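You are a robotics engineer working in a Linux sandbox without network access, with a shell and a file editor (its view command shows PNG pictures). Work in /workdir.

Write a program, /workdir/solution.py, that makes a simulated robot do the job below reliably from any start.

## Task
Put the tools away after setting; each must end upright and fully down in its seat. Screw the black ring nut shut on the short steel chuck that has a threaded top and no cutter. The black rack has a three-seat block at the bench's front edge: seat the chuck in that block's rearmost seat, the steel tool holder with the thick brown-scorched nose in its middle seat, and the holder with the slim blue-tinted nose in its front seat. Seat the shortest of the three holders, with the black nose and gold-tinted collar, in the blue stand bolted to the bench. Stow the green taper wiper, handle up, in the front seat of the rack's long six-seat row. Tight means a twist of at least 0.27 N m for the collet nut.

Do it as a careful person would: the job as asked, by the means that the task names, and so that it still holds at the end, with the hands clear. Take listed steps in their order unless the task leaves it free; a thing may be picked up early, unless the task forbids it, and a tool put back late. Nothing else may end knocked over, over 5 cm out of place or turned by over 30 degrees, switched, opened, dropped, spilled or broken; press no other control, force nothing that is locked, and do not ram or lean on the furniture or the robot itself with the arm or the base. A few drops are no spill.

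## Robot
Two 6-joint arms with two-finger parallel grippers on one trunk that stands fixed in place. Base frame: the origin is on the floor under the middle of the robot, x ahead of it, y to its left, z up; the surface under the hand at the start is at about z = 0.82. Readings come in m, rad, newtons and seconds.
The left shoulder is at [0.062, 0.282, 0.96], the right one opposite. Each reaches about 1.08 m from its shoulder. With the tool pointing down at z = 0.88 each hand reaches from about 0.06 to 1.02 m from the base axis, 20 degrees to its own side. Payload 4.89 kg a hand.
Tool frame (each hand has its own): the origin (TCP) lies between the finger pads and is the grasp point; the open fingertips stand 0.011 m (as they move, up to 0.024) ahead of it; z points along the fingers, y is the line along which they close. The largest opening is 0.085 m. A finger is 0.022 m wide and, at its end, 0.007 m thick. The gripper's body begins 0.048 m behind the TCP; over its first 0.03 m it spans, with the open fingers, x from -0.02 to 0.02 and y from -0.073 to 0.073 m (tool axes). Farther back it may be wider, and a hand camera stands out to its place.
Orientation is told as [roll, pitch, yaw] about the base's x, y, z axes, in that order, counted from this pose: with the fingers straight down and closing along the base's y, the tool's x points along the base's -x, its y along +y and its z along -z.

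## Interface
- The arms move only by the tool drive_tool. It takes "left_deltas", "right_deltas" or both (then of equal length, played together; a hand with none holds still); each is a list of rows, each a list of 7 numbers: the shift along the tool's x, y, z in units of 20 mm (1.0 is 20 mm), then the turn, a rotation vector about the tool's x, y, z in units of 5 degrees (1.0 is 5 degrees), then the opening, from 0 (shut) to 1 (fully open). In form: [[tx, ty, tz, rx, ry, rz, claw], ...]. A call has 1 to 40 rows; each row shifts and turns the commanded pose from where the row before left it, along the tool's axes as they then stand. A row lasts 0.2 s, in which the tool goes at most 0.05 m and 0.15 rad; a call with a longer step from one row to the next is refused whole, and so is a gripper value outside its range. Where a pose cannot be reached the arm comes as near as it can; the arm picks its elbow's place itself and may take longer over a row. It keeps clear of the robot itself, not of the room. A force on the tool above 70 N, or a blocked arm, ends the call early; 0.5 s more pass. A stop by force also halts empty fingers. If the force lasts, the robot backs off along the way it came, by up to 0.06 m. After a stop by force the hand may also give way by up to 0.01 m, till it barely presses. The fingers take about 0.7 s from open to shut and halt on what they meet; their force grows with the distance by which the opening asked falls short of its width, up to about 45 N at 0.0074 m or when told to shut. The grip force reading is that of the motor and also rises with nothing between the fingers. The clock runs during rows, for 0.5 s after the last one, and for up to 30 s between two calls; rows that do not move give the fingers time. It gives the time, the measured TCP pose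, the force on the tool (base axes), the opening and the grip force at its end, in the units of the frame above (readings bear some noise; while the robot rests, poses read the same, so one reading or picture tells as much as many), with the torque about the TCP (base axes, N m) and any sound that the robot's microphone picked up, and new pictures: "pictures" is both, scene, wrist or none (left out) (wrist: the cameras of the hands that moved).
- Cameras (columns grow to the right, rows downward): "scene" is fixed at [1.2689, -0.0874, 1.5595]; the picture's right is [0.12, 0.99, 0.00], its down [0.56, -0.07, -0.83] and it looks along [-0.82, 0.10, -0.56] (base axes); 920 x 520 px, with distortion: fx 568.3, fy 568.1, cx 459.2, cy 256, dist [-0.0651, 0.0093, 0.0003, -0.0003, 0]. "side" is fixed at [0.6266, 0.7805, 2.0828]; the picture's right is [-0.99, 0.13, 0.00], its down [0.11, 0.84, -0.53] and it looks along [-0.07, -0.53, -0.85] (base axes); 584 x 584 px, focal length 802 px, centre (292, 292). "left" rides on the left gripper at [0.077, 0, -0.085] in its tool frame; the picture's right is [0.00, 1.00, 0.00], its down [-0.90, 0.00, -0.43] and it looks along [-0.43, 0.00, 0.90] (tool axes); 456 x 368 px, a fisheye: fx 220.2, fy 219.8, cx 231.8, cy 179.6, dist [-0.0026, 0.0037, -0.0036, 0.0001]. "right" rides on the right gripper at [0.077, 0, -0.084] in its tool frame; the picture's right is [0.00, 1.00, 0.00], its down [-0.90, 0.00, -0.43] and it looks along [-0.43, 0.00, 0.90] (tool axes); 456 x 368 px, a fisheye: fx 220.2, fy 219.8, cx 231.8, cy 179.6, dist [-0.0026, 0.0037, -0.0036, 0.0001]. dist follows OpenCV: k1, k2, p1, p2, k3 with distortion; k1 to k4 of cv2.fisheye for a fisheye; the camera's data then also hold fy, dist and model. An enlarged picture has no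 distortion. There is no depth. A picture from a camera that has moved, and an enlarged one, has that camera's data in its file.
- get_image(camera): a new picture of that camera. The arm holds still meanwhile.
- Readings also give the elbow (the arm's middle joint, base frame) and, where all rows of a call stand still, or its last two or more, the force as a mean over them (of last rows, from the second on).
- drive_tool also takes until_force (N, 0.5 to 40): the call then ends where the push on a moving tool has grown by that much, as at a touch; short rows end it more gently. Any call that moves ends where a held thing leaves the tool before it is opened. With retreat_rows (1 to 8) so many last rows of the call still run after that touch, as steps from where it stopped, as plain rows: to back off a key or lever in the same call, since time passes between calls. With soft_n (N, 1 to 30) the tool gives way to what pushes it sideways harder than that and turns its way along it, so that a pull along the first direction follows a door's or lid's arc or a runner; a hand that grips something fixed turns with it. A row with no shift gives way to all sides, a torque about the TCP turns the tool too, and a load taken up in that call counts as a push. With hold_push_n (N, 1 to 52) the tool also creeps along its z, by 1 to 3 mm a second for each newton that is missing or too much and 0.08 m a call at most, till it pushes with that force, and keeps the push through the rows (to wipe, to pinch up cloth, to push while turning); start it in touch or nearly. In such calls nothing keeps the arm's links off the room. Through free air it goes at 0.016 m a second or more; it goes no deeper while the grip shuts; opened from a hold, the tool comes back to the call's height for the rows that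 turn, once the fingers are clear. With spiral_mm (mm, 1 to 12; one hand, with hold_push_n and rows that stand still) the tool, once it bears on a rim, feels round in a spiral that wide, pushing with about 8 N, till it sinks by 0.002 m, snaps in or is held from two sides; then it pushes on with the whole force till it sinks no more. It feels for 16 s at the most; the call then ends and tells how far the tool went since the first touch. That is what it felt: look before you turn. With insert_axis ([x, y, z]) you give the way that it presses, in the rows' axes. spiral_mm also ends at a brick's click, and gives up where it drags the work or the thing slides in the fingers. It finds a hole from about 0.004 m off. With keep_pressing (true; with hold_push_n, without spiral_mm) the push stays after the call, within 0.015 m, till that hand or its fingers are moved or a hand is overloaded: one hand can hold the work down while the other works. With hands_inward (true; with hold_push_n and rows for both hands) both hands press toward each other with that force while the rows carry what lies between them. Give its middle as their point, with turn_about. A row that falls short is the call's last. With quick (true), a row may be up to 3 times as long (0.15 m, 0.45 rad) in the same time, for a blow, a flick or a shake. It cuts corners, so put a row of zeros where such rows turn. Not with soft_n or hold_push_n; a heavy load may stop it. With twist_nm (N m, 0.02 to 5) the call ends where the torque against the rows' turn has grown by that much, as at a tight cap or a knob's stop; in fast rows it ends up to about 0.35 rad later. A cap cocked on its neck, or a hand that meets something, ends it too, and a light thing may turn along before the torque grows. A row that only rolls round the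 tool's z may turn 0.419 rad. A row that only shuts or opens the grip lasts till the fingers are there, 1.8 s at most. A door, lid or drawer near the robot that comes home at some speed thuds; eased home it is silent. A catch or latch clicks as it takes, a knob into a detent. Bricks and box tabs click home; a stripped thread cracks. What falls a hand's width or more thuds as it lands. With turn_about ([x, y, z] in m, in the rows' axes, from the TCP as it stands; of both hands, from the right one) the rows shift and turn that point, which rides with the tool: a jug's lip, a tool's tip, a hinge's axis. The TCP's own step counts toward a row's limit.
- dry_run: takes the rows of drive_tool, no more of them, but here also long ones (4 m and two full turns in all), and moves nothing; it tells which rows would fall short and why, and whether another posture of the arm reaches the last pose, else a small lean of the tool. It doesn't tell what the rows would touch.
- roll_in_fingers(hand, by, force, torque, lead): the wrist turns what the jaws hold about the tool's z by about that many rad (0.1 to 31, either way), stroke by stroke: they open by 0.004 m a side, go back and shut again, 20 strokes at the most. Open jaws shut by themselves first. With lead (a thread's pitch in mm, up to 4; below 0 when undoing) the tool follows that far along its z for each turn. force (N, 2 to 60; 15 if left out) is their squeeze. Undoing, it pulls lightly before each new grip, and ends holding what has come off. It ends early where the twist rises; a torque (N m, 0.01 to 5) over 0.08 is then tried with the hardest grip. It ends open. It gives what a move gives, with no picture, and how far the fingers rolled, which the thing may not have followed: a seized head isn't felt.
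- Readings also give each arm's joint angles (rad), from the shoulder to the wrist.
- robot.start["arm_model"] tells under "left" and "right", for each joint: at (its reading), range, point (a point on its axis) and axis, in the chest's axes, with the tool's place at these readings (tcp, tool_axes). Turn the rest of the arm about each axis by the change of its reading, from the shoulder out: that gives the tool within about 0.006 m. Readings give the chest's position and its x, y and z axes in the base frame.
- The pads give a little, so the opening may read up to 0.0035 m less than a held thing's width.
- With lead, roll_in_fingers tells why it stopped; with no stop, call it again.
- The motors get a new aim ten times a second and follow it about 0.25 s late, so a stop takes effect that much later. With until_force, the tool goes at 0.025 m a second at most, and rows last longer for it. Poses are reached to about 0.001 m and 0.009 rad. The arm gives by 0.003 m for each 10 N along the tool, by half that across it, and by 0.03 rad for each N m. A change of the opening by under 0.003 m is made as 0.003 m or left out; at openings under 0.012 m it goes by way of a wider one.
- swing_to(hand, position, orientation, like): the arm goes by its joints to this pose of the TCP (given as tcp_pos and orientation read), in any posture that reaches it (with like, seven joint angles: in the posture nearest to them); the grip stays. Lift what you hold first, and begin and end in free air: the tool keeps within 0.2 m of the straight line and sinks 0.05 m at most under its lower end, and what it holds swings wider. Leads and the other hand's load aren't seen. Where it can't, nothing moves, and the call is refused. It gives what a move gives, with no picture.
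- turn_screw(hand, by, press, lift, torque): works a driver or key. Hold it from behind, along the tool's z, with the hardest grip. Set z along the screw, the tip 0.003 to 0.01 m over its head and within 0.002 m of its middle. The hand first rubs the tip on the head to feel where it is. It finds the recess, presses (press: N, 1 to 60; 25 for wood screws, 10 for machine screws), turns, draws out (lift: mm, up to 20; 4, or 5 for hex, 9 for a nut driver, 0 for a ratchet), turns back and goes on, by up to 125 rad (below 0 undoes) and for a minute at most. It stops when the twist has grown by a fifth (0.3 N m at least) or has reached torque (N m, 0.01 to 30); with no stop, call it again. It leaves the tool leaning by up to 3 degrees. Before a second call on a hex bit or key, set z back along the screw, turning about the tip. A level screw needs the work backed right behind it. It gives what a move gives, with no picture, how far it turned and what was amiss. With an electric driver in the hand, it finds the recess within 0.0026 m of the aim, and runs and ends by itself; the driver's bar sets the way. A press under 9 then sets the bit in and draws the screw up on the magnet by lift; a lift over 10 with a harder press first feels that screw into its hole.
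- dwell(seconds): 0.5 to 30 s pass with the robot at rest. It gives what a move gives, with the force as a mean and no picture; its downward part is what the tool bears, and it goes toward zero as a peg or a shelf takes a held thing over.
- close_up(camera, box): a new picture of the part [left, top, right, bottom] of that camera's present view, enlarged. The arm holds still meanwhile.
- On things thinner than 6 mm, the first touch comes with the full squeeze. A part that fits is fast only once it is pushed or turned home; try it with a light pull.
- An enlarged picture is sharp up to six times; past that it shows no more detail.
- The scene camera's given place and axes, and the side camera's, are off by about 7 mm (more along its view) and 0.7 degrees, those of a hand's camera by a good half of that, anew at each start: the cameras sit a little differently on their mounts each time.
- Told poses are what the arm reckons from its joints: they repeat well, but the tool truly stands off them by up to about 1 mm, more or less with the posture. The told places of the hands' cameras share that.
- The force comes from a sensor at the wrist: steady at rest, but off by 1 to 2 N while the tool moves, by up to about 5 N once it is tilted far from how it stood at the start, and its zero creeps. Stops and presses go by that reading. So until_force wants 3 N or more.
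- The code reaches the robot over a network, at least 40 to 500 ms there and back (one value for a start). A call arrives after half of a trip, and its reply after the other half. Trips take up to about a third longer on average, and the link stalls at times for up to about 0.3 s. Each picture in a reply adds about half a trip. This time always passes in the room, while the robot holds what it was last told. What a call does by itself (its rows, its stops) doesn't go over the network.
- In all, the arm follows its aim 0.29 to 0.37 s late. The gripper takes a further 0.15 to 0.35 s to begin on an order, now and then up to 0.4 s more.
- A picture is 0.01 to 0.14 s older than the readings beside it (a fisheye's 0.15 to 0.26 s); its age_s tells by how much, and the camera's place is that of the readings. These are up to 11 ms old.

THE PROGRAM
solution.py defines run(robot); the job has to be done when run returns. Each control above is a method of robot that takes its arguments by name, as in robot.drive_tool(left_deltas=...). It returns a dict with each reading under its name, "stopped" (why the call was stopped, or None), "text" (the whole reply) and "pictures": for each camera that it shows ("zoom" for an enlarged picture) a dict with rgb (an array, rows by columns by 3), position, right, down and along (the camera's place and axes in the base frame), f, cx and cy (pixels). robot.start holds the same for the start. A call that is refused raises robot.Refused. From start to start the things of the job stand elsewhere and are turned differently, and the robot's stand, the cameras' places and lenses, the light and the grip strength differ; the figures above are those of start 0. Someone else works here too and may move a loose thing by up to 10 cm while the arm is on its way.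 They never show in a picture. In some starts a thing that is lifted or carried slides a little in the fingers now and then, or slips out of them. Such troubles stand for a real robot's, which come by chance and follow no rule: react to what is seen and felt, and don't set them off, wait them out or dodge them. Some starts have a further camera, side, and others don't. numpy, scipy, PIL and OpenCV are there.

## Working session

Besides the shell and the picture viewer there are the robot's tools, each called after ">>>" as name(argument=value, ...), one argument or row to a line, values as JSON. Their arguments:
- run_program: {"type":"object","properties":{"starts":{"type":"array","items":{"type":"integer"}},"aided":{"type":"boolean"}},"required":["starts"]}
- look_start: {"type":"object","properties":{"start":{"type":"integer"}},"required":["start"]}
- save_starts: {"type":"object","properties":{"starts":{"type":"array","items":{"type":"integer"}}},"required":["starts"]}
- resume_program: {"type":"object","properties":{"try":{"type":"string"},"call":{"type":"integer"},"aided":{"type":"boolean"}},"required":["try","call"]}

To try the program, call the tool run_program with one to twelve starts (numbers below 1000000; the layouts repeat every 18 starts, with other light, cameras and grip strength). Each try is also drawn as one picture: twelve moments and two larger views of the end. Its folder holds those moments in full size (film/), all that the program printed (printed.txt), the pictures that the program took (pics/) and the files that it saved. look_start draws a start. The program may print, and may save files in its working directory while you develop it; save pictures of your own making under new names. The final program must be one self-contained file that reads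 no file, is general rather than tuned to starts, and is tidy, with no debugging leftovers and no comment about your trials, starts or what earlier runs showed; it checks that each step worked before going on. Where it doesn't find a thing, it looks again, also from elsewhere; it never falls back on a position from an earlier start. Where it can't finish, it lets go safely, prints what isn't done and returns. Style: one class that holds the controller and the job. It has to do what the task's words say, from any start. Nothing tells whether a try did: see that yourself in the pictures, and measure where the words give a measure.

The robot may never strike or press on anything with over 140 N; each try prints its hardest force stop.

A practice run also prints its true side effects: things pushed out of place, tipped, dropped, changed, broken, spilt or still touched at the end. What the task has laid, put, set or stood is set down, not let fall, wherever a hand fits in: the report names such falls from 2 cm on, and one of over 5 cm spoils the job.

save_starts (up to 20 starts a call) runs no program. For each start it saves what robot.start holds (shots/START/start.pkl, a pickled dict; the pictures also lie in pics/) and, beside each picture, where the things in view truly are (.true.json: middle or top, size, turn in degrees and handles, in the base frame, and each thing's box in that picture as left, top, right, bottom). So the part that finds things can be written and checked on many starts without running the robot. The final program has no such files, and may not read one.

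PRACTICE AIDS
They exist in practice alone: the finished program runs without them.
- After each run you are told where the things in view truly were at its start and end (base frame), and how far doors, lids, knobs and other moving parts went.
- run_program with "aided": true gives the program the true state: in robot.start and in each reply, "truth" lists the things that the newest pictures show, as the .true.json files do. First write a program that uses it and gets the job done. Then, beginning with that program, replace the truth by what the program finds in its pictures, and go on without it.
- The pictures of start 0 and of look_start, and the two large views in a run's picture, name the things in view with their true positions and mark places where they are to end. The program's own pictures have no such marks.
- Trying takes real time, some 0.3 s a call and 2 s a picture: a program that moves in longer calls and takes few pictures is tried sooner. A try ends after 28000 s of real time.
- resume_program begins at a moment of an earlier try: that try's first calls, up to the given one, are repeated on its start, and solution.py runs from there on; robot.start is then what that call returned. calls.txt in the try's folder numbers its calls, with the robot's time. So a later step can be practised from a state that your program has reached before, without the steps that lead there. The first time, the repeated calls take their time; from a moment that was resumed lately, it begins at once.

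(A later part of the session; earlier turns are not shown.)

```bash
cd /workdir; head -c 29000 src/f_job.py
```

```text
    # ------------------------------------------------------------ taking and putting down

    def grasp_poses(self, thing, height, tilt):
        """Poses that grip a thing at a height on its axis, leaning from the axis by the tilt, from all sides."""
        upright = np.array([tool_pose(UP, turn * DEG, tilt * DEG) for turn in range(0, 360, 10)])
        axes = Rotation.from_rotvec(lean_of(thing.axis)).as_matrix() @ tool_axes(upright)
        return pose_of(thing.foot + height * thing.axis - 0.0057 * abs(np.sin(tilt * DEG)) * axes[..., 2], axes)

    def approach_cost(self, hand, poses, gap):
        """The cost of coming to each pose along the fingers, or of leaving it that way."""
        cost = np.zeros(len(poses))
        for back in chain(0, STANDOFF, 5):
            live = np.isfinite(cost)
            if live.any():
                cost[live] = np.maximum(cost[live], self.awkwardness(backed(poses[live], back), gap, hand))
        return cost

    def placing_cost(self, hand, poses, gap):
        """The cost of lowering a thing from above to each pose and leaving it there."""
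        above = self.awkwardness(shifted(poses, 0.07 * UP), gap, hand)
        return np.maximum(above, self.approach_cost(hand, poses, gap))

    def opening(self, name, height):
        return min(width_at(name, height) + 0.024, MAX_GAP)

    def goal_of(self, name):
        """Where a thing's foot is to go."""
        return self.floor('black') + 0.1 * UP if name == 'nut' else self.floor(name)

    def plan_grasp(self, thing):
        """Cost, hand, pose and height of the best grip on an upright thing, with an eye on putting it at its goal."""
        height, tilts = GRIPS[thing.name]
        gap = self.opening(thing.name, height)
        there = SimpleNamespace(foot=self.goal_of(thing.name), axis=UP)
        rise = max(there.foot[2] - thing.foot[2], 0) + 0.07
        options = []
        for hand, tilt in product(HANDS, tilts):
            poses = self.grasp_poses(thing, height, tilt)
            cost = (self.approach_cost(hand, poses, gap) + 0.02 * tilt + 0.5 * (hand != self.hand)
                    + np.minimum(self.awkwardness(shifted(poses, rise * UP), gap, hand) / 2, 2))
            then = self.placing_cost(hand, self.grasp_poses(there, height, tilt), gap).min()
            options.append((cost.min() + min(then, 50), hand, poses[cost.argmin()], height))
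        return min(options, key=lambda option: option[0])

    def plan_any_grasp(self, thing, heights, shorts, leans):
        """The best grip at any of these heights and leans from a thing's axis, as plan_grasp gives it."""
        options = [NO_GRIP]
        for height, short, lean in product(heights, shorts, leans):
            height = SHAPES[thing.name].height - height if thing.axis[2] < -0.7 else height
            poses = backed(np.vstack([self.grasp_poses(thing, height, side * lean) for side in (1, -1)]), short)
            poses = poses[tool_axes(poses)[:, 2, 2] < -0.25]
            slant = tool_axes(poses)[:, 2]
            for hand in HANDS if len(poses) else ():
                cost = (self.approach_cost(hand, poses, self.opening(thing.name, height)) + 3 * np.abs(slant[:, 1])
                        + 1 + slant[:, 2] + 0.5 * (hand != self.hand) + 100 * (short - shorts[0]))
                options.append((cost.min(), hand, poses[cost.argmin()], height))
        return min(options, key=lambda option: option[0])

    def plan_righting(self, thing):
        """A grip on a fallen thing with which the hand can stand it up, else one to lay it so that the next can."""
        short, heights = FALLEN_GRIPS[thing.name]
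        if self.by_rack(skin(thing.name, thing.foot, thing.axis), 0.005).any() and height_over_bench(thing) < 0.05:
            return NO_GRIP
        cost, *grip = self.plan_any_grasp(thing, heights[:1], [short], (45, 53))
        if np.isfinite(cost):
            return cost, *grip
        cost, *grip = self.plan_any_grasp(thing, heights[:1], [short], (75, 90, 112, 135))
        return cost + 20, *grip

    def recheck(self, thing, limit):
        """Looks whether a thing is still where it was; gives how far a new fit puts it from there."""
        firm = abs(height_over_bench(thing)) < 0.001
        now = placed([self.look()], thing.name, thing.foot, thing.axis,
                     (0.003, 1e-4, 1e-4) if firm else (0.0015, 0.001, 0.01), (8, 4, 2))
        shift = (middle_of(now) - middle_of(thing)) * [1, 1, 0]
        if now.edges < FOUND or np.linalg.norm(shift) > limit:
            raise RuntimeError(WORDS[thing.name] + ' has moved')
        thing.foot = thing.foot + shift
        return shift

    def grasp(self, thing, cost, hand, pose, height):
        """Comes to a thing along the fingers, looking on the way, and shuts the fingers on it."""
        if not np.isfinite(cost):
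            raise RuntimeError('no room to grip ' + WORDS[thing.name])
        self.take_hand(hand)
        self.set_gap(self.opening(thing.name, height))
        self.travel(backed(pose, STANDOFF))
        pose = shifted(pose, self.recheck(thing, 0.007))
        self.move(backed(pose, 0.045))
        pose = shifted(pose, self.recheck(thing, 0.004))
        if self.feel(pose, 7):
            raise RuntimeError('the hand met something on its way to ' + WORDS[thing.name])
        self.settle(pose, 0.0015)
        self.set_gap(0)
        closing = tool_axes(self.pose)[:, 1]
        width = width_at(thing.name, height)
        if not width - 0.006 < self.gap < (width if thing.axis[2] > 0.9 else 2 * SHAPES[thing.name].radius) + 0.006:
            raise RuntimeError('the fingers missed ' + WORDS[thing.name])
        thing.foot = thing.foot + closing * ((self.pose[:3] - thing.foot - height * thing.axis) @ closing)
        self.note_held(self.things.pop(thing.name))
        self.map_obstacles()

    def lift(self):
        """Raises the gripped thing off what it stands on or sits in; puts it back if it has slid in the fingers."""
        foot, grip = self.held_thing().foot, self.held
        rise = 0.02 + max([0] + [rim[2] - foot[2] for rim in self.seats.values() if np.linalg.norm(rim - foot) < 0.04])
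        self.move(shifted(self.pose, rise * UP), pace=(0.008, 0.05))
        if grip.name != 'nut' and self.held_thing().axis[2] > 0.9:
            self.look_at_held()
            if np.linalg.norm(self.held.foot - grip.foot) > 0.013:
                self.lower(rise + 0.01)
                self.release()
                raise RuntimeError(WORDS[grip.name] + ' slid in the fingers')

    def drag_clear(self, thing):
        """Grips a thing that lies under or against something wherever there is room, and draws it into the open."""
        short, heights = FALLEN_GRIPS[thing.name]
        leans = (60, 70) if thing.axis[2] > 0.7 else range(30, 151, 15)
        self.grasp(thing, *self.plan_any_grasp(thing, heights, [short, short + 0.006], leans))
        points = skin(thing.name, thing.foot, thing.axis)
        least, best = np.inf, None
        for distance, angle in product((0.03, 0.05, 0.08, 0.11, 0.15), range(0, 360, 30)):
            path = chain(0 * UP, distance * heading(angle * DEG), int(distance / 0.008))
            touching = (self.obstacles.query(points + path[:, None])[0] < 0.008).sum(1)
            room = self.room(shifted(self.pose, path), self.gap, loaded=False)[0].min(1)
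            if (touching.max() <= touching[0] + 3 and touching[-1] == 0 and room.min() > min(room[0] - 0.001, 0.004)
                    and middle_of(thing)[0] + path[-1, 0] > min(middle_of(thing)[0], self.front[0] - 0.02)):
                moved = SimpleNamespace(name=thing.name, foot=thing.foot + path[-1], axis=thing.axis)
                cost = 30 * distance + min((self.plan_grasp if thing.axis[2] > 0.7 else self.plan_righting)(moved)[0],
                                           60 + 200 * moved.foot[1] - 200 * thing.foot[1])
                if cost < least:
                    least, best = cost, path[-1]
        if best is None:
            raise RuntimeError(WORDS[thing.name] + ' is hemmed in')
        self.feel(shifted(self.pose, best), 18)
        self.release()

    def take(self, name):
        """Finds a thing, takes it and lifts it clear. One that has fallen is first stood up on the bench."""
        for _ in range(6):
            thing = self.locate(name)
            upright = thing.axis[2] > np.cos(30 * DEG)
            grip = self.plan_grasp(thing) if upright else self.plan_righting(thing)
            if not np.isfinite(grip[0]) and (name == 'nut' or not upright):
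                self.drag_clear(thing)
                continue
            self.grasp(thing, *grip)
            self.lift()
            if upright:
                return
            self.set_aside()
        raise RuntimeError(WORDS[name] + ' could not be stood up')

    def release(self):
        """Opens the fingers and draws them back from what they held."""
        if self.held:
            self.things[self.held.name] = self.held_thing()
        self.set_gap(max(self.gap + 0.024, 0.05))
        self.map_obstacles()
        self.move(backed(self.pose, STANDOFF), pace=CARRY)

    def ways_to_put(self, point, up=None):
        """The poses that put the held thing on a point, turned every way, and their costs."""
        poses = np.array([self.unwound(self.pose_holding(point, turn * DEG, up)) for turn in range(0, 360, 10)])
        cost = self.placing_cost(self.hand, poses, min(self.gap + 0.024, MAX_GAP))
        return poses, cost + 0.3 * np.abs(poses[:, 5] - self.pose[5])

    def lower(self, distance, pace=CREEP):
        """Lowers the held thing till something bears it."""
        light = self.held.name in ('nut', 'wiper')
        return self.feel(shifted(self.pose, -distance * UP), 6 if light else 14, pace)

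    def set_aside(self):
        """Puts the held thing on a free spot where it can well be taken again: upright if the grip allows, else lying."""
        up = None if self.held.axis[2] < -np.cos(68 * DEG) else unit(self.held.axis[2] * self.held.axis - UP)
        spots = self.area(0.015, (0.02, -0.75), (0.26, -0.12))
        room = np.min([self.obstacles.query(spots + z * UP)[0] for z in (0.02, 0.06, 0.1)], axis=0)
        costs = 4 * np.linalg.norm((spots - self.held_thing().foot)[:, :2], axis=1) + 4 * ramp(room, 0.11, 0.03)
        least, best = np.inf, None
        for i in best_spots(spots, -costs, 24, 0.05):
            if costs[i] + 4 > least:
                break
            poses, now = self.ways_to_put(spots[i] + 0.006 * UP, up)
            for j in [now.argmin()] if up is None else range(0, len(poses), 2):
                thing = self.held_thing(poses[j])
                if costs[i] + now[j] < least and self.obstacles.query(skin(**vars(thing)))[0].min() > 0.015:
                    cost = costs[i] + now[j] + min((self.plan_grasp if up is None else self.plan_righting)(thing)[0], 60)
                    if cost < least:
                        least, best = cost, poses[j]
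        if best is None:
            raise RuntimeError('no free spot for ' + WORDS[self.held.name])
        self.travel(shifted(best, 0.03 * UP))
        self.lower(0.07)
        self.release()

    def recover(self):
        """After a mishap: puts down what is still in the fingers, or notes where it was lost, and draws back."""
        for last in (False, False, True):
            try:
                self.state = self.robot.dwell(seconds=1)
                if self.held and self.gap < 0.005:
                    foot = self.held_thing().foot
                    self.lost[self.held.name] = np.r_[foot[:2], (RACK_TOP if self.by_rack(foot, 0) else BENCH) + 0.03]
                    self.held = None
                if not self.held:
                    return self.back_off()
                self.look_at_held()
                if height_over_bench(self.held_thing()) < 0.003:
                    return self.release()
                if not last:
                    return self.set_aside()
                self.lower(0.4)
                self.release()
            except (RuntimeError, self.robot.Refused) as mishap:
                self.log('MISHAP2', str(mishap))
                continue

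    def back_off(self):
        """Opens the empty hand and draws it back along the fingers if it is near anything."""
        self.set_gap(max(self.gap + 0.024, 0.05) if self.claw[self.hand] < 0.5 else self.gap)
        if self.room(self.pose[None])[0].min() < 0.03:
            self.move(backed(self.pose, 0.07), pace=CARRY)

    # ------------------------------------------------------------ seating

    def floor(self, name):
        return self.seats[name] - SEAT_DEPTH * UP

    def insert(self, name):
        """Lowers the held thing into its seat, and lets go only once it is all the way down."""
        rim = self.seats[name]
        shape = SHAPES['stand' if name == 'black' else 'seat']
        for _ in range(6):
            view = self.look_at_held()
            foot = self.held_thing().foot
            depth = rim[2] - foot[2]
            if depth > SEAT_DEPTH - 0.004:
                return self.release()
            x, matched, visible = fit(lambda x: [(view, shape, x, UP)], rim, [0.002, 0.002, 0.0005])
            aim = x if matched[0] > 0.15 * visible[0] and np.linalg.norm(x - rim) < 0.005 else rim
            if abs(depth) < 0.005:      # it stands on the rim, so its foot is where the line of sight meets that level
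                aim = aim - (foot - view.origin) * (aim[2] - foot[2]) / (foot[2] - view.origin[2]) * [1, 1, 0]
            if depth > -0.005:
                self.move(shifted(self.pose, (depth + 0.01) * UP))
            self.settle(self.pose_holding(aim + 0.01 * UP))
            self.lower(SEAT_DEPTH + 0.025)
            if self.held_thing().foot[2] < self.floor(name)[2] + 0.003:
                return self.release()
        self.move(shifted(self.pose, (SEAT_DEPTH + 0.02) * UP))
        raise RuntimeError(WORDS[name] + ' did not go down into its seat')

    def is_seated(self, name, views):
        """Whether these views show a thing upright and all the way down in its seat."""
        thing = placed(views, name, self.floor(name), UP, (0.001, 0.004, 0.02), (8, 4, 2))
        good = (thing.edges > FOUND and np.linalg.norm(thing.foot - self.floor(name)) < 0.005
                and thing.axis[2] > np.cos(4 * DEG))
        if good:
            self.things[name] = thing
        return good

    def check_seated(self, name):
        views = self.look_around(self.floor(name) + SHAPES[name].height / 2 * UP, 1, 0.27)
        return bool(views) and self.is_seated(name, views)

    def stow(self, name):
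        """Puts a thing into its seat; tells whether it is seen there."""
        self.take_hand('right' if name in HOLDERS else 'left')
        for other in self.things.values():
            if np.linalg.norm(other.foot - self.floor(name)) < 0.04:
                if other.name != name:
                    raise LookupError('its seat is taken by ' + WORDS[other.name])
                if self.check_seated(name):
                    return True
        self.take(name)
        poses, cost = self.ways_to_put(self.floor(name))
        if not np.isfinite(cost).any():
            self.set_aside()
            return False
        self.travel(shifted(poses[cost.argmin()], (SEAT_DEPTH + 0.035) * UP))
        self.insert(name)
        return self.is_seated(name, [self.look()])

    # ------------------------------------------------------------ the nut

    def measure_chuck(self):
        """The foot point of the chuck in the stand, from close views."""
        chuck = self.things['bare chuck']
        views = self.look_around(chuck.foot + 0.08 * UP, 2, 0.19)
        chuck = placed(views, 'bare chuck', chuck.foot, UP, (0.003, 0.0005, 1e-4), (8, 4, 2))
        if chuck.edges > FOUND:
            self.things['bare chuck'] = chuck
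        return self.things['bare chuck'].foot

    def sweep(self, point):
        """The widest range of yaws through which the hand can turn over a point, the highest first."""
        yaws = posture(self.arm, tool_pose(point, 0)[None])[0][0] + np.arange(-160, 161, 10) * DEG
        room = self.room(np.array([tool_pose(point, yaw) for yaw in yaws]), 0.064, loaded=False)[0].min(1)
        clear = room > max(0, min(0.012, room.max() - 0.002))
        runs = np.split(np.arange(len(yaws)), np.flatnonzero(~clear))
        run = max((run[clear[run]] for run in runs), key=len)
        if len(run) < 7:
            raise RuntimeError('no room to turn the nut')
        return yaws[run[-1]], yaws[run[0]]

    def turning(self, angle, step):
        """Rows that turn the hand clockwise about its own axis."""
        count = int(np.ceil(abs(angle) / step))
        return [[0., 0., 0., 0., 0., float(angle / count / DEG / 5), self.claw[self.hand]]] * count

    def regrip(self, point, yaw):
        """Lets go of the nut on the chuck, turns the hand to this yaw and grips it again."""
        self.set_gap(0.064)
        self.move(tool_pose(point + 0.004 * UP, self.pose[5]))
        self.move(tool_pose(point + 0.004 * UP, yaw))
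        self.settle(tool_pose(point, yaw))
        self.set_gap(0)
        if abs(self.gap - width_at('nut', 0.015)) > 0.003:
            self.turned = None
            raise RuntimeError('the nut is not on the chuck')

    def start_nut(self):
        """Brings the nut over the chuck and lowers it onto the thread."""
        self.take_hand('left')
        chuck = self.measure_chuck()
        self.take('nut')
        over = chuck + 0.125 * UP
        if not np.isfinite(self.placing_cost(self.hand, tool_pose(chuck + 0.11 * UP, 0)[None], 0.064)[0]):
            self.set_aside()
            return False
        self.travel(self.pose_holding(over, self.sweep(chuck + 0.11 * UP)[0] - self.pose_holding(over)[5]))
        for width in (3, 4, 5):
            self.look_at_held()
            self.settle(self.pose_holding(chuck + 0.104 * UP))
            self.lower(0.03, (0.002, 0.03))
            if self.held_thing().foot[2] - chuck[2] > NUT_ON_THREAD + 0.004:
                self.drive(self.still(2), hold_push_n=10, spiral_mm=width)
            if self.held_thing().foot[2] - chuck[2] < NUT_ON_THREAD + 0.004:
                self.lost['nut'] = middle_of(self.held_thing())
                self.held, self.turned = None, 0.
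                return True
            self.move(shifted(self.pose, 0.025 * UP))
        raise RuntimeError('the nut did not go onto the thread')

    def run_nut(self, point, angle, twist):
        """Turns the nut stroke by stroke, by this angle (below 0: off) or till the twist rises."""
        first, last = self.sweep(point)[::1 if angle > 0 else -1]
        goal = self.turned + angle
        while (goal - self.turned) * np.sign(angle) > 0:
            if self.claw[self.hand] > 0 or abs(self.pose[5] - last) < 0.5:
                self.regrip(point, first)
            before = self.pose[5]
            stopped = self.drive(self.turning(before - last, 20 * DEG), hold_push_n=12, twist_nm=twist)
            self.turned += before - self.pose[5]
            if stopped or abs(before - self.pose[5]) < 0.1:
                return

    def tighten(self, point):
        """Presses the fingertips on the nut's top and turns it. Gives the twist reached and the height of the top.

        The push keeps the chuck from spinning in the stand, and all the twist that is read goes through the nut.
        """
        over = tool_pose(point + 0.035 * UP, np.mean(self.sweep(point)) + 20 * DEG)
        self.set_gap(0.064)
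        self.move(np.r_[over[:5], self.pose[5]])
        self.move(over)
        self.set_gap(0.033)
        self.settle(over)
        rest = self.twist
        self.feel(shifted(over, -0.025 * UP), 5, (0.002, 0.03))
        top = self.pose[2] - FINGERTIPS
        twist = 0.
        self.drive([[0., 0., 0.1, 0., 0., 0., self.claw[self.hand]]] * 5)
        for _ in range(5):
            self.drive(self.still(10) + self.turning(8 * DEG, 0.5 * DEG) + self.still(3), hold_push_n=48)
            twist = max(twist, self.twist - rest)
            self.log('twist', self.twist - rest, 'top', top, 'at', self.turned / DEG)
            if twist > TIGHT:
                break
        self.drive([[0., 0., -0.4, 0., 0., 0., self.claw[self.hand]]] * 5)
        self.move(shifted(over, 0.03 * UP))
        return twist, top

    def screw_nut(self):
        """Screws the nut onto the chuck; tells whether it is down and tight."""
        if self.turned is None and not self.start_nut():
            return False
        chuck = self.things['bare chuck'].foot
        shut = chuck[2] + NUT_SHUT + SHAPES['nut'].height
        point = np.r_[self.lost['nut'][:2], shut + 0.001]
        self.run_nut(point, 6 * np.pi, 0.14)
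        twist, top = self.tighten(point)
        if twist > TIGHT_ENOUGH and top < shut + 0.0025 and self.turned > 2 * np.pi:
            self.things['chuck'] = SimpleNamespace(name='chuck', foot=self.things.pop('bare chuck').foot, axis=UP)
            self.map_obstacles()
            return True
        if twist > TIGHT_ENOUGH or top > shut + 0.005:
            self.run_nut(point, -min(self.turned, 4 * np.pi) - np.pi, 1.)
            self.turned = None
            raise RuntimeError('the nut went on askew')
        raise RuntimeError('the nut reached a twist of only %.2f N m' % twist)

    def log(self, *words):
        pass

    # ------------------------------------------------------------ all of it

    def attempt(self, step, *arguments):
        """Tries a step till it has worked; gives None, or why it has not."""
        why = 'it did not come out right'
        for _ in range(TRIES):
            try:
                if step(*arguments):
                    return None
            except (RuntimeError, self.robot.Refused) as mishap:
                why = str(mishap)
                self.log('MISHAP', why)
                self.recover()
            except LookupError as reason:
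                self.log('MISHAP', reason)
                return str(reason)
        return why

    def do_job(self):
        """Does the steps in their order, looks at every seat once more, and prints what is not done."""
        undone = {'the look round the bench': self.attempt(self.survey)}
        if not any(undone.values()):
            undone['screwing the nut shut'] = self.attempt(self.screw_nut)
            for name in ORDER + ORDER:
                step = 'seating ' + WORDS[name]
                if name == 'chuck' and undone['screwing the nut shut']:
                    undone[step] = 'its nut is not shut'
                undone[step] = undone.get(step) or self.attempt(self.stow, name)
        self.attempt(self.park)
        for step, why in undone.items():
            if why:
                self.log('UNDONE', step, why)
                print('Not done: %s (%s).' % (step, why))


def run(robot):
    ToolStower(robot).do_job()
```

```bash
cd /workdir; cat src/c_vis.py
```

```text
# ---------------------------------------------------------------- pictures

LENS = np.array([0.077, 0, -0.085])


def project(view, points):
    """Pixels of points; those behind the camera land far outside the picture."""
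    q = (points - view.origin) @ view.axes.T
    radius = np.hypot(q[..., 0], q[..., 1]) + 1e-9
    if view.dist is None:
        scale = 1 / np.maximum(q[..., 2], 1e-4)
    else:
        angle = np.minimum(np.arctan2(radius, q[..., 2]), 1.4)
        scale = angle * np.polyval([*view.dist[::-1], 1], angle * angle) / radius
    return view.centre + view.focal * q[..., :2] * scale[..., None]


def sample(image, pixels):
    """Bilinear values of an image at the pixels, zero outside it."""
    flat = pixels.reshape(-1, 2).astype(np.float32)
    grid = np.pad(flat, ((0, -len(flat) % 1024 + 1024), (0, 0))).reshape(-1, 1024, 2)
    values = cv2.remap(image, grid, None, cv2.INTER_LINEAR)
    return values.reshape(-1, *image.shape[2:])[:len(flat)].reshape(pixels.shape[:-1] + image.shape[2:])


def remount(view, mount):
    """Sets a view's camera to its told place, corrected by a shift and a turn in the camera's own axes."""
    view.origin = view.told_origin + mount[:3] @ view.told_axes
    view.axes = Rotation.from_rotvec(mount[3:]).as_matrix() @ view.told_axes
    return view


def make_view(picture, pose, gap, mount):
    """A hand camera's picture with its edges, and the part of it that the own gripper leaves free."""
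    view = SimpleNamespace(
        rgb=picture['rgb'], pose=pose, told_origin=np.array(picture['position']),
        told_axes=np.array([picture['right'], picture['down'], picture['along']]),
        focal=np.array([picture['f'], picture.get('fy', picture['f'])]),
        centre=np.array([picture['cx'], picture['cy']]),
        dist=picture['dist'] if picture.get('model') == 'fisheye' else None)
    remount(view, mount)
    image = cv2.GaussianBlur(view.rgb.astype(np.float32), (0, 0), 0.7)
    level = cv2.GaussianBlur(image.mean(2), (0, 0), 6)[..., None] + 15
    view.log = np.log(image + 15)
    view.slope = [cv2.Sobel(image, -1, *order, scale=1 / 8) / level for order in ((1, 0), (0, 1))]
    view.busy = cv2.GaussianBlur(saturated(np.hypot(*view.slope).mean(2)), (0, 0), 2)
    free = np.zeros(view.rgb.shape[:2], np.uint8)
    lit = cv2.convexHull(cv2.findNonZero((cv2.medianBlur(view.rgb, 5).max(2) > 40).astype(np.uint8)))
    cv2.fillConvexPoly(free, lit, 1)
    for *point, size in hand_spheres(gap):
        if -0.105 < point[2] and abs(point[0]) < 0.03:
            point = pose[:3] + tool_axes(pose) @ point
            radius = view.focal[0] * np.arcsin(min(1, (size + 0.004) / np.linalg.norm(point - view.origin)))
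            cv2.circle(free, project(view, point).clip(-9999, 9999).astype(int).tolist(), int(radius), 0, -1)
    view.free = cv2.erode(free, np.ones((5, 5)), borderValue=0).astype(np.float32)
    return view


def covered(view, points):
    """A copy of a view that leaves out the part where these points show."""
    mask = np.zeros(np.add(view.free.shape, 2), np.uint8)
    columns, rows = (project(view, points) + 1.5).clip(0, np.add(view.free.shape[::-1], 1)).astype(int).T
    mask[rows, columns] = 1
    mask = cv2.morphologyEx(mask[1:-1, 1:-1], cv2.MORPH_CLOSE, np.ones((15, 15)))
    return SimpleNamespace(**{**vars(view), 'free': view.free * (1 - mask)})


def edge_strength(view, pixels, normals):
    """How sharply the picture changes across the normals, less what it changes along them."""
    across, down = sample(view.slope[0], pixels), sample(view.slope[1], pixels)
    u, v = normals[..., :1].astype(np.float32), normals[..., 1:].astype(np.float32)
    square = np.sqrt(((across * u + down * v) ** 2).mean(-1))
    return np.maximum(square - np.sqrt(((across * v - down * u) ** 2).mean(-1)), 0)


def saturated(strength):
    return strength ** 2 / (strength ** 2 + 0.035 ** 2)


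# ---------------------------------------------------------------- fitting turned bodies to pictures
# A body is given by its section, as (height, radius) in mm. It lies at a place: its foot point and its axis.

def turned(section):
    section = np.array(section, float) / 1000
    solid = np.zeros((900, 240), np.uint8)
    cv2.fillPoly(solid, [np.round((section[:, ::-1] + [0, 0.01]) * 4000).astype(np.int32)], 1)
    return SimpleNamespace(section=section, solid=cv2.erode(solid, np.ones((3, 3))), sketches={},
                           height=section[:, 0].max(), radius=section[:, 1].max())


def outline(body, out, up, spacing):
    """Points, tangents and weights of the edges that an eye at [out, 0, up] in the body's frame sees."""
    section = body.section
    run = np.diff(section, axis=0, append=section[:1])
    length = np.linalg.norm(run, axis=1)
    lift = run[:, 1] * (up - section[:, 0]) + run[:, 0] * section[:, 1]
    parts = []
    for i, (height, radius) in enumerate(section):
        if radius > 0:
            count = int(2 * np.pi * radius / spacing) + 8
            angle = (np.arange(count) + 0.5) * 2 * np.pi / count
            facing = [run[j, 0] * out * np.cos(angle) > lift[j] for j in (i - 1, i)]
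            sharp = run[i - 1] @ run[i] < 0.85 * length[i - 1] * length[i]
            weight = np.where(facing[0] != facing[1], 1., 0.5 * (facing[0] & sharp))
            parts.append(np.c_[radius * heading(angle) + height * UP, heading(angle + np.pi / 2), weight])
        if abs(lift[i]) < abs(run[i, 0]) * out and radius + run[i, 1] > 0 < radius:
            count = int(length[i] / spacing) + 1
            at = section[i] + (np.arange(count)[:, None] + 0.5) / count * run[i]
            for side in (1, -1):
                ray = heading(side * np.arccos(lift[i] / (run[i, 0] * out)))
                tangent = np.tile((run[i, 1] * ray + run[i, 0] * UP) / length[i], (count, 1))
                weight = np.full(count, min(1., length[i] / (count * spacing)))
                parts.append(np.c_[at[:, 1:] * ray + at[:, :1] * UP, tangent, weight])
    edges = np.vstack(parts)
    edges = edges[edges[:, 6] > 0]
    rays = edges[:, None, :3] + unit([out, 0, up] - edges[:, :3])[:, None] * np.geomspace(0.001, 0.2, 56)[:, None]
    rows = ((rays[..., 2] + 0.01) * 4000 + 0.5).astype(int).clip(0, 899)
    columns = (np.hypot(rays[..., 0], rays[..., 1]) * 4000 + 0.5).astype(int).clip(0, 239)
    return edges[~body.solid[rows, columns].any(1)]


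def facing_frame(view, foot, axis):
    """The body's axes (rows) with x toward the eye, and the eye's distance out from the axis and up it."""
    eye = view.origin - foot
    up = (eye * axis).sum(-1)
    side = eye - up[..., None] * axis + 1e-6
    x = unit(side)
    return np.stack([x, np.cross(axis, x), axis + 0 * x], -2), np.linalg.norm(side, axis=-1), up


def edge_pixels(view, foot, frame, edges):
    points = foot[..., None, :] + edges[..., :3] @ frame
    pixels = project(view, points)
    tangent = unit(project(view, points + 0.001 * edges[..., 3:6] @ frame) - pixels)
    return pixels, tangent[..., ::-1] * [1, -1]


def rough_scores(views, body, feet, axes):
    """For many places at once: how well a coarse sketch of the body's edges lies on the edges in the views."""
    total, weights = np.zeros(len(feet)), np.full(len(feet), 20.)
    for view in views:
        frame, out, up = facing_frame(view, feet, axes)
        up = up - body.height / 2
        keys = np.round(np.arctan2(out, up) / 0.1) + 100 * np.round(np.log(np.hypot(out, up)) / 0.3)
        keys, index = np.unique(keys, return_inverse=True)
        for key in keys:
            if key not in body.sketches:
                angle, distance = key % 100 * 0.1 + 0.01, max(np.exp(key // 100 * 0.3), 0.12)
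                edges = outline(body, distance * np.sin(angle), distance * np.cos(angle) + body.height / 2, 0.003)
                edges = edges[np.searchsorted(edges[:, 6].cumsum(), np.linspace(0, edges[:, 6].sum(), 64, False))]
                body.sketches[key] = edges
        pixels, normals = edge_pixels(view, feet, frame, np.array([body.sketches[key] for key in keys])[index])
        free = sample(view.free, pixels)
        total += (free * saturated(edge_strength(view, pixels, normals))).sum(1)
        weights += free.sum(1)
    return total / weights


def fit(layout, start, spread, reaches=(5, 3, 2)):
    """Adjusts parameters till the bodies' edges lie on the pictures' edges.

    layout(parameters) yields (view, body, foot, axis); spread is how far each parameter may plausibly be from its
    start. Gives the parameters, and for each yielded entry the weight of its matched and of its visible edges.
    """
    start, spread = np.array(start, float), np.array(spread, float)
    x = np.zeros(len(start))
    for reach in reaches:
        sights, owner = [], []
        offsets = np.arange(-reach - 0.5, reach + 0.75, 0.5)
        strength, weight = [], []
        for k, (view, body, foot, axis) in enumerate(layout(start + x * spread)):
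            frame, out, up = facing_frame(view, foot, axis)
            edges = outline(body, out, up, 3 * np.hypot(out, up - body.height / 2) / view.focal[0])
            pixels, normals = edge_pixels(view, foot, frame, edges)
            seen = sample(view.free, pixels) > 0.9
            edges, pixels, normals = edges[seen], pixels[seen], normals[seen]
            sights.append((edges[:, :3], frame[0], pixels, normals))
            across = pixels[:, None] + offsets[:, None] * normals[:, None]
            strength.append(edge_strength(view, across, normals[:, None]))
            weight.append(edges[:, 6])
            owner.append(np.full(len(edges), k))
        strength, weight, owner = np.vstack(strength), np.concatenate(weight), np.concatenate(owner)

        def moved(change):
            shifts = []
            for (view, _, foot, axis), (points, front, pixels, normals) in zip(layout(start + change * spread), sights):
                front = unit(front - (front @ axis) * axis)
                now = project(view, foot + points @ [front, np.cross(axis, front), axis])
                shifts.append(((now - pixels) * normals).sum(1))
            return np.concatenate(shifts)

        jacobian = np.stack([moved(x + 0.01 * step) / 0.01 for step in np.eye(len(x))], 1)
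        before, middle, after = strength[:, :-2], strength[:, 1:-1], strength[:, 2:]
        peaks = saturated(middle) * (middle > before) * (middle >= after)
        where = offsets[1:-1] + 0.25 * (after - before) / np.maximum(2 * middle - before - after, 1e-6)
        step = np.zeros(len(x))
        for width in np.geomspace(reach / 2, 0.7, 10):
            match = peaks * np.exp(-0.5 * np.minimum(((where - (jacobian @ step)[:, None]) / width) ** 2, 50))
            mass = match.sum(1) + 1e-9
            trust = weight * mass / (mass + 0.15) / 4
            target = (match * where).sum(1) / mass
            step = np.linalg.solve(jacobian.T * trust @ jacobian + np.eye(len(x)), jacobian.T @ (trust * target) - x)
        x += step
    count = len(sights)
    return start + x * spread, np.bincount(owner, weight * match.max(1), count), np.bincount(owner, weight, count)


def best_spots(feet, scores, count, apart):
    """Indices of the highest scores whose places lie apart."""
    scores, chosen = scores.copy(), []
    while len(chosen) < count and len(scores) and scores.max() > -np.inf:
        chosen.append(scores.argmax())
        scores[np.linalg.norm(feet - feet[chosen[-1]], axis=1) < apart] = -np.inf
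    return chosen


def grid(low, high, step, z):
    xs, ys = (np.arange(low[i], high[i] + step / 2, step) for i in (0, 1))
    return np.stack(np.broadcast_arrays(xs[:, None], ys, z), -1)


def solid(origin, low, high):
    """Points that fill a box, given by two corners as seen from an origin."""
    sides = [chain(a, b, int((b - a) / 0.012) + 2) for a, b in zip(low, high)]
    return origin + np.array(list(product(*sides)))


def ramp(value, low, high):
    return np.clip((value - low) / (high - low), 0, 1).astype(np.float32)


def read_colours(view, bench_points):
    """Adds maps of the colours that matter to a view, each judged against the bare bench in the same picture."""
    pixels = project(view, bench_points)
    pixels = pixels[(sample(view.free, pixels) > 0.9) & (sample(view.busy, pixels) < 0.1)]
    usable = len(pixels) > 50
    red, green, blue = np.moveaxis(
        view.log - np.median(sample(view.log, pixels) if usable else view.log[view.free > 0], axis=0), 2, 0)
    light, warm, leafy = (red + green + blue) / 3, red - blue, green - (red + blue) / 2
    grey = ramp(np.abs(warm), 0.35, 0.2) * ramp(leafy, 0.25, 0.12)
    view.colours = {'dark': ramp(light, -0.6, -1.1) * grey, 'steel': ramp(light, -1.35, -0.95) * grey,
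                    'brown': ramp(warm, 0.1, 0.28) * ramp(light, -0.5, -0.9),
                    'blue': ramp(warm, -0.1, -0.28) * ramp(leafy, 0.2, 0.1), 'green': ramp(leafy, 0.12, 0.25)}
    view.bare = (usable & (np.abs(warm) < 0.12) & (np.abs(leafy) < 0.08) & (-0.6 < light) & (light < 0.3)
                 & (view.busy < 0.2) & (view.free > 0)).astype(np.float32)
    return view


def colour_match(views, mark, feet, axes):
    """For many places at once: the share of the views that show a mark's colour where the body would have it."""
    colour, height, radius = mark
    total, weights = np.zeros(len(feet)), np.full(len(feet), 0.1)
    for view in views:
        middle = feet + axes * height / 1000
        eye = unit(view.origin - middle)
        side = eye - (eye * axes).sum(1, keepdims=True) * axes
        pixels = project(view, middle + unit(side) * radius / 1000)
        weight = sample(view.free, pixels) * ramp(np.linalg.norm(side, axis=1), 0.1, 0.5)
        total += weight * sample(view.colours[colour], pixels)
        weights += weight
    return total / weights
```

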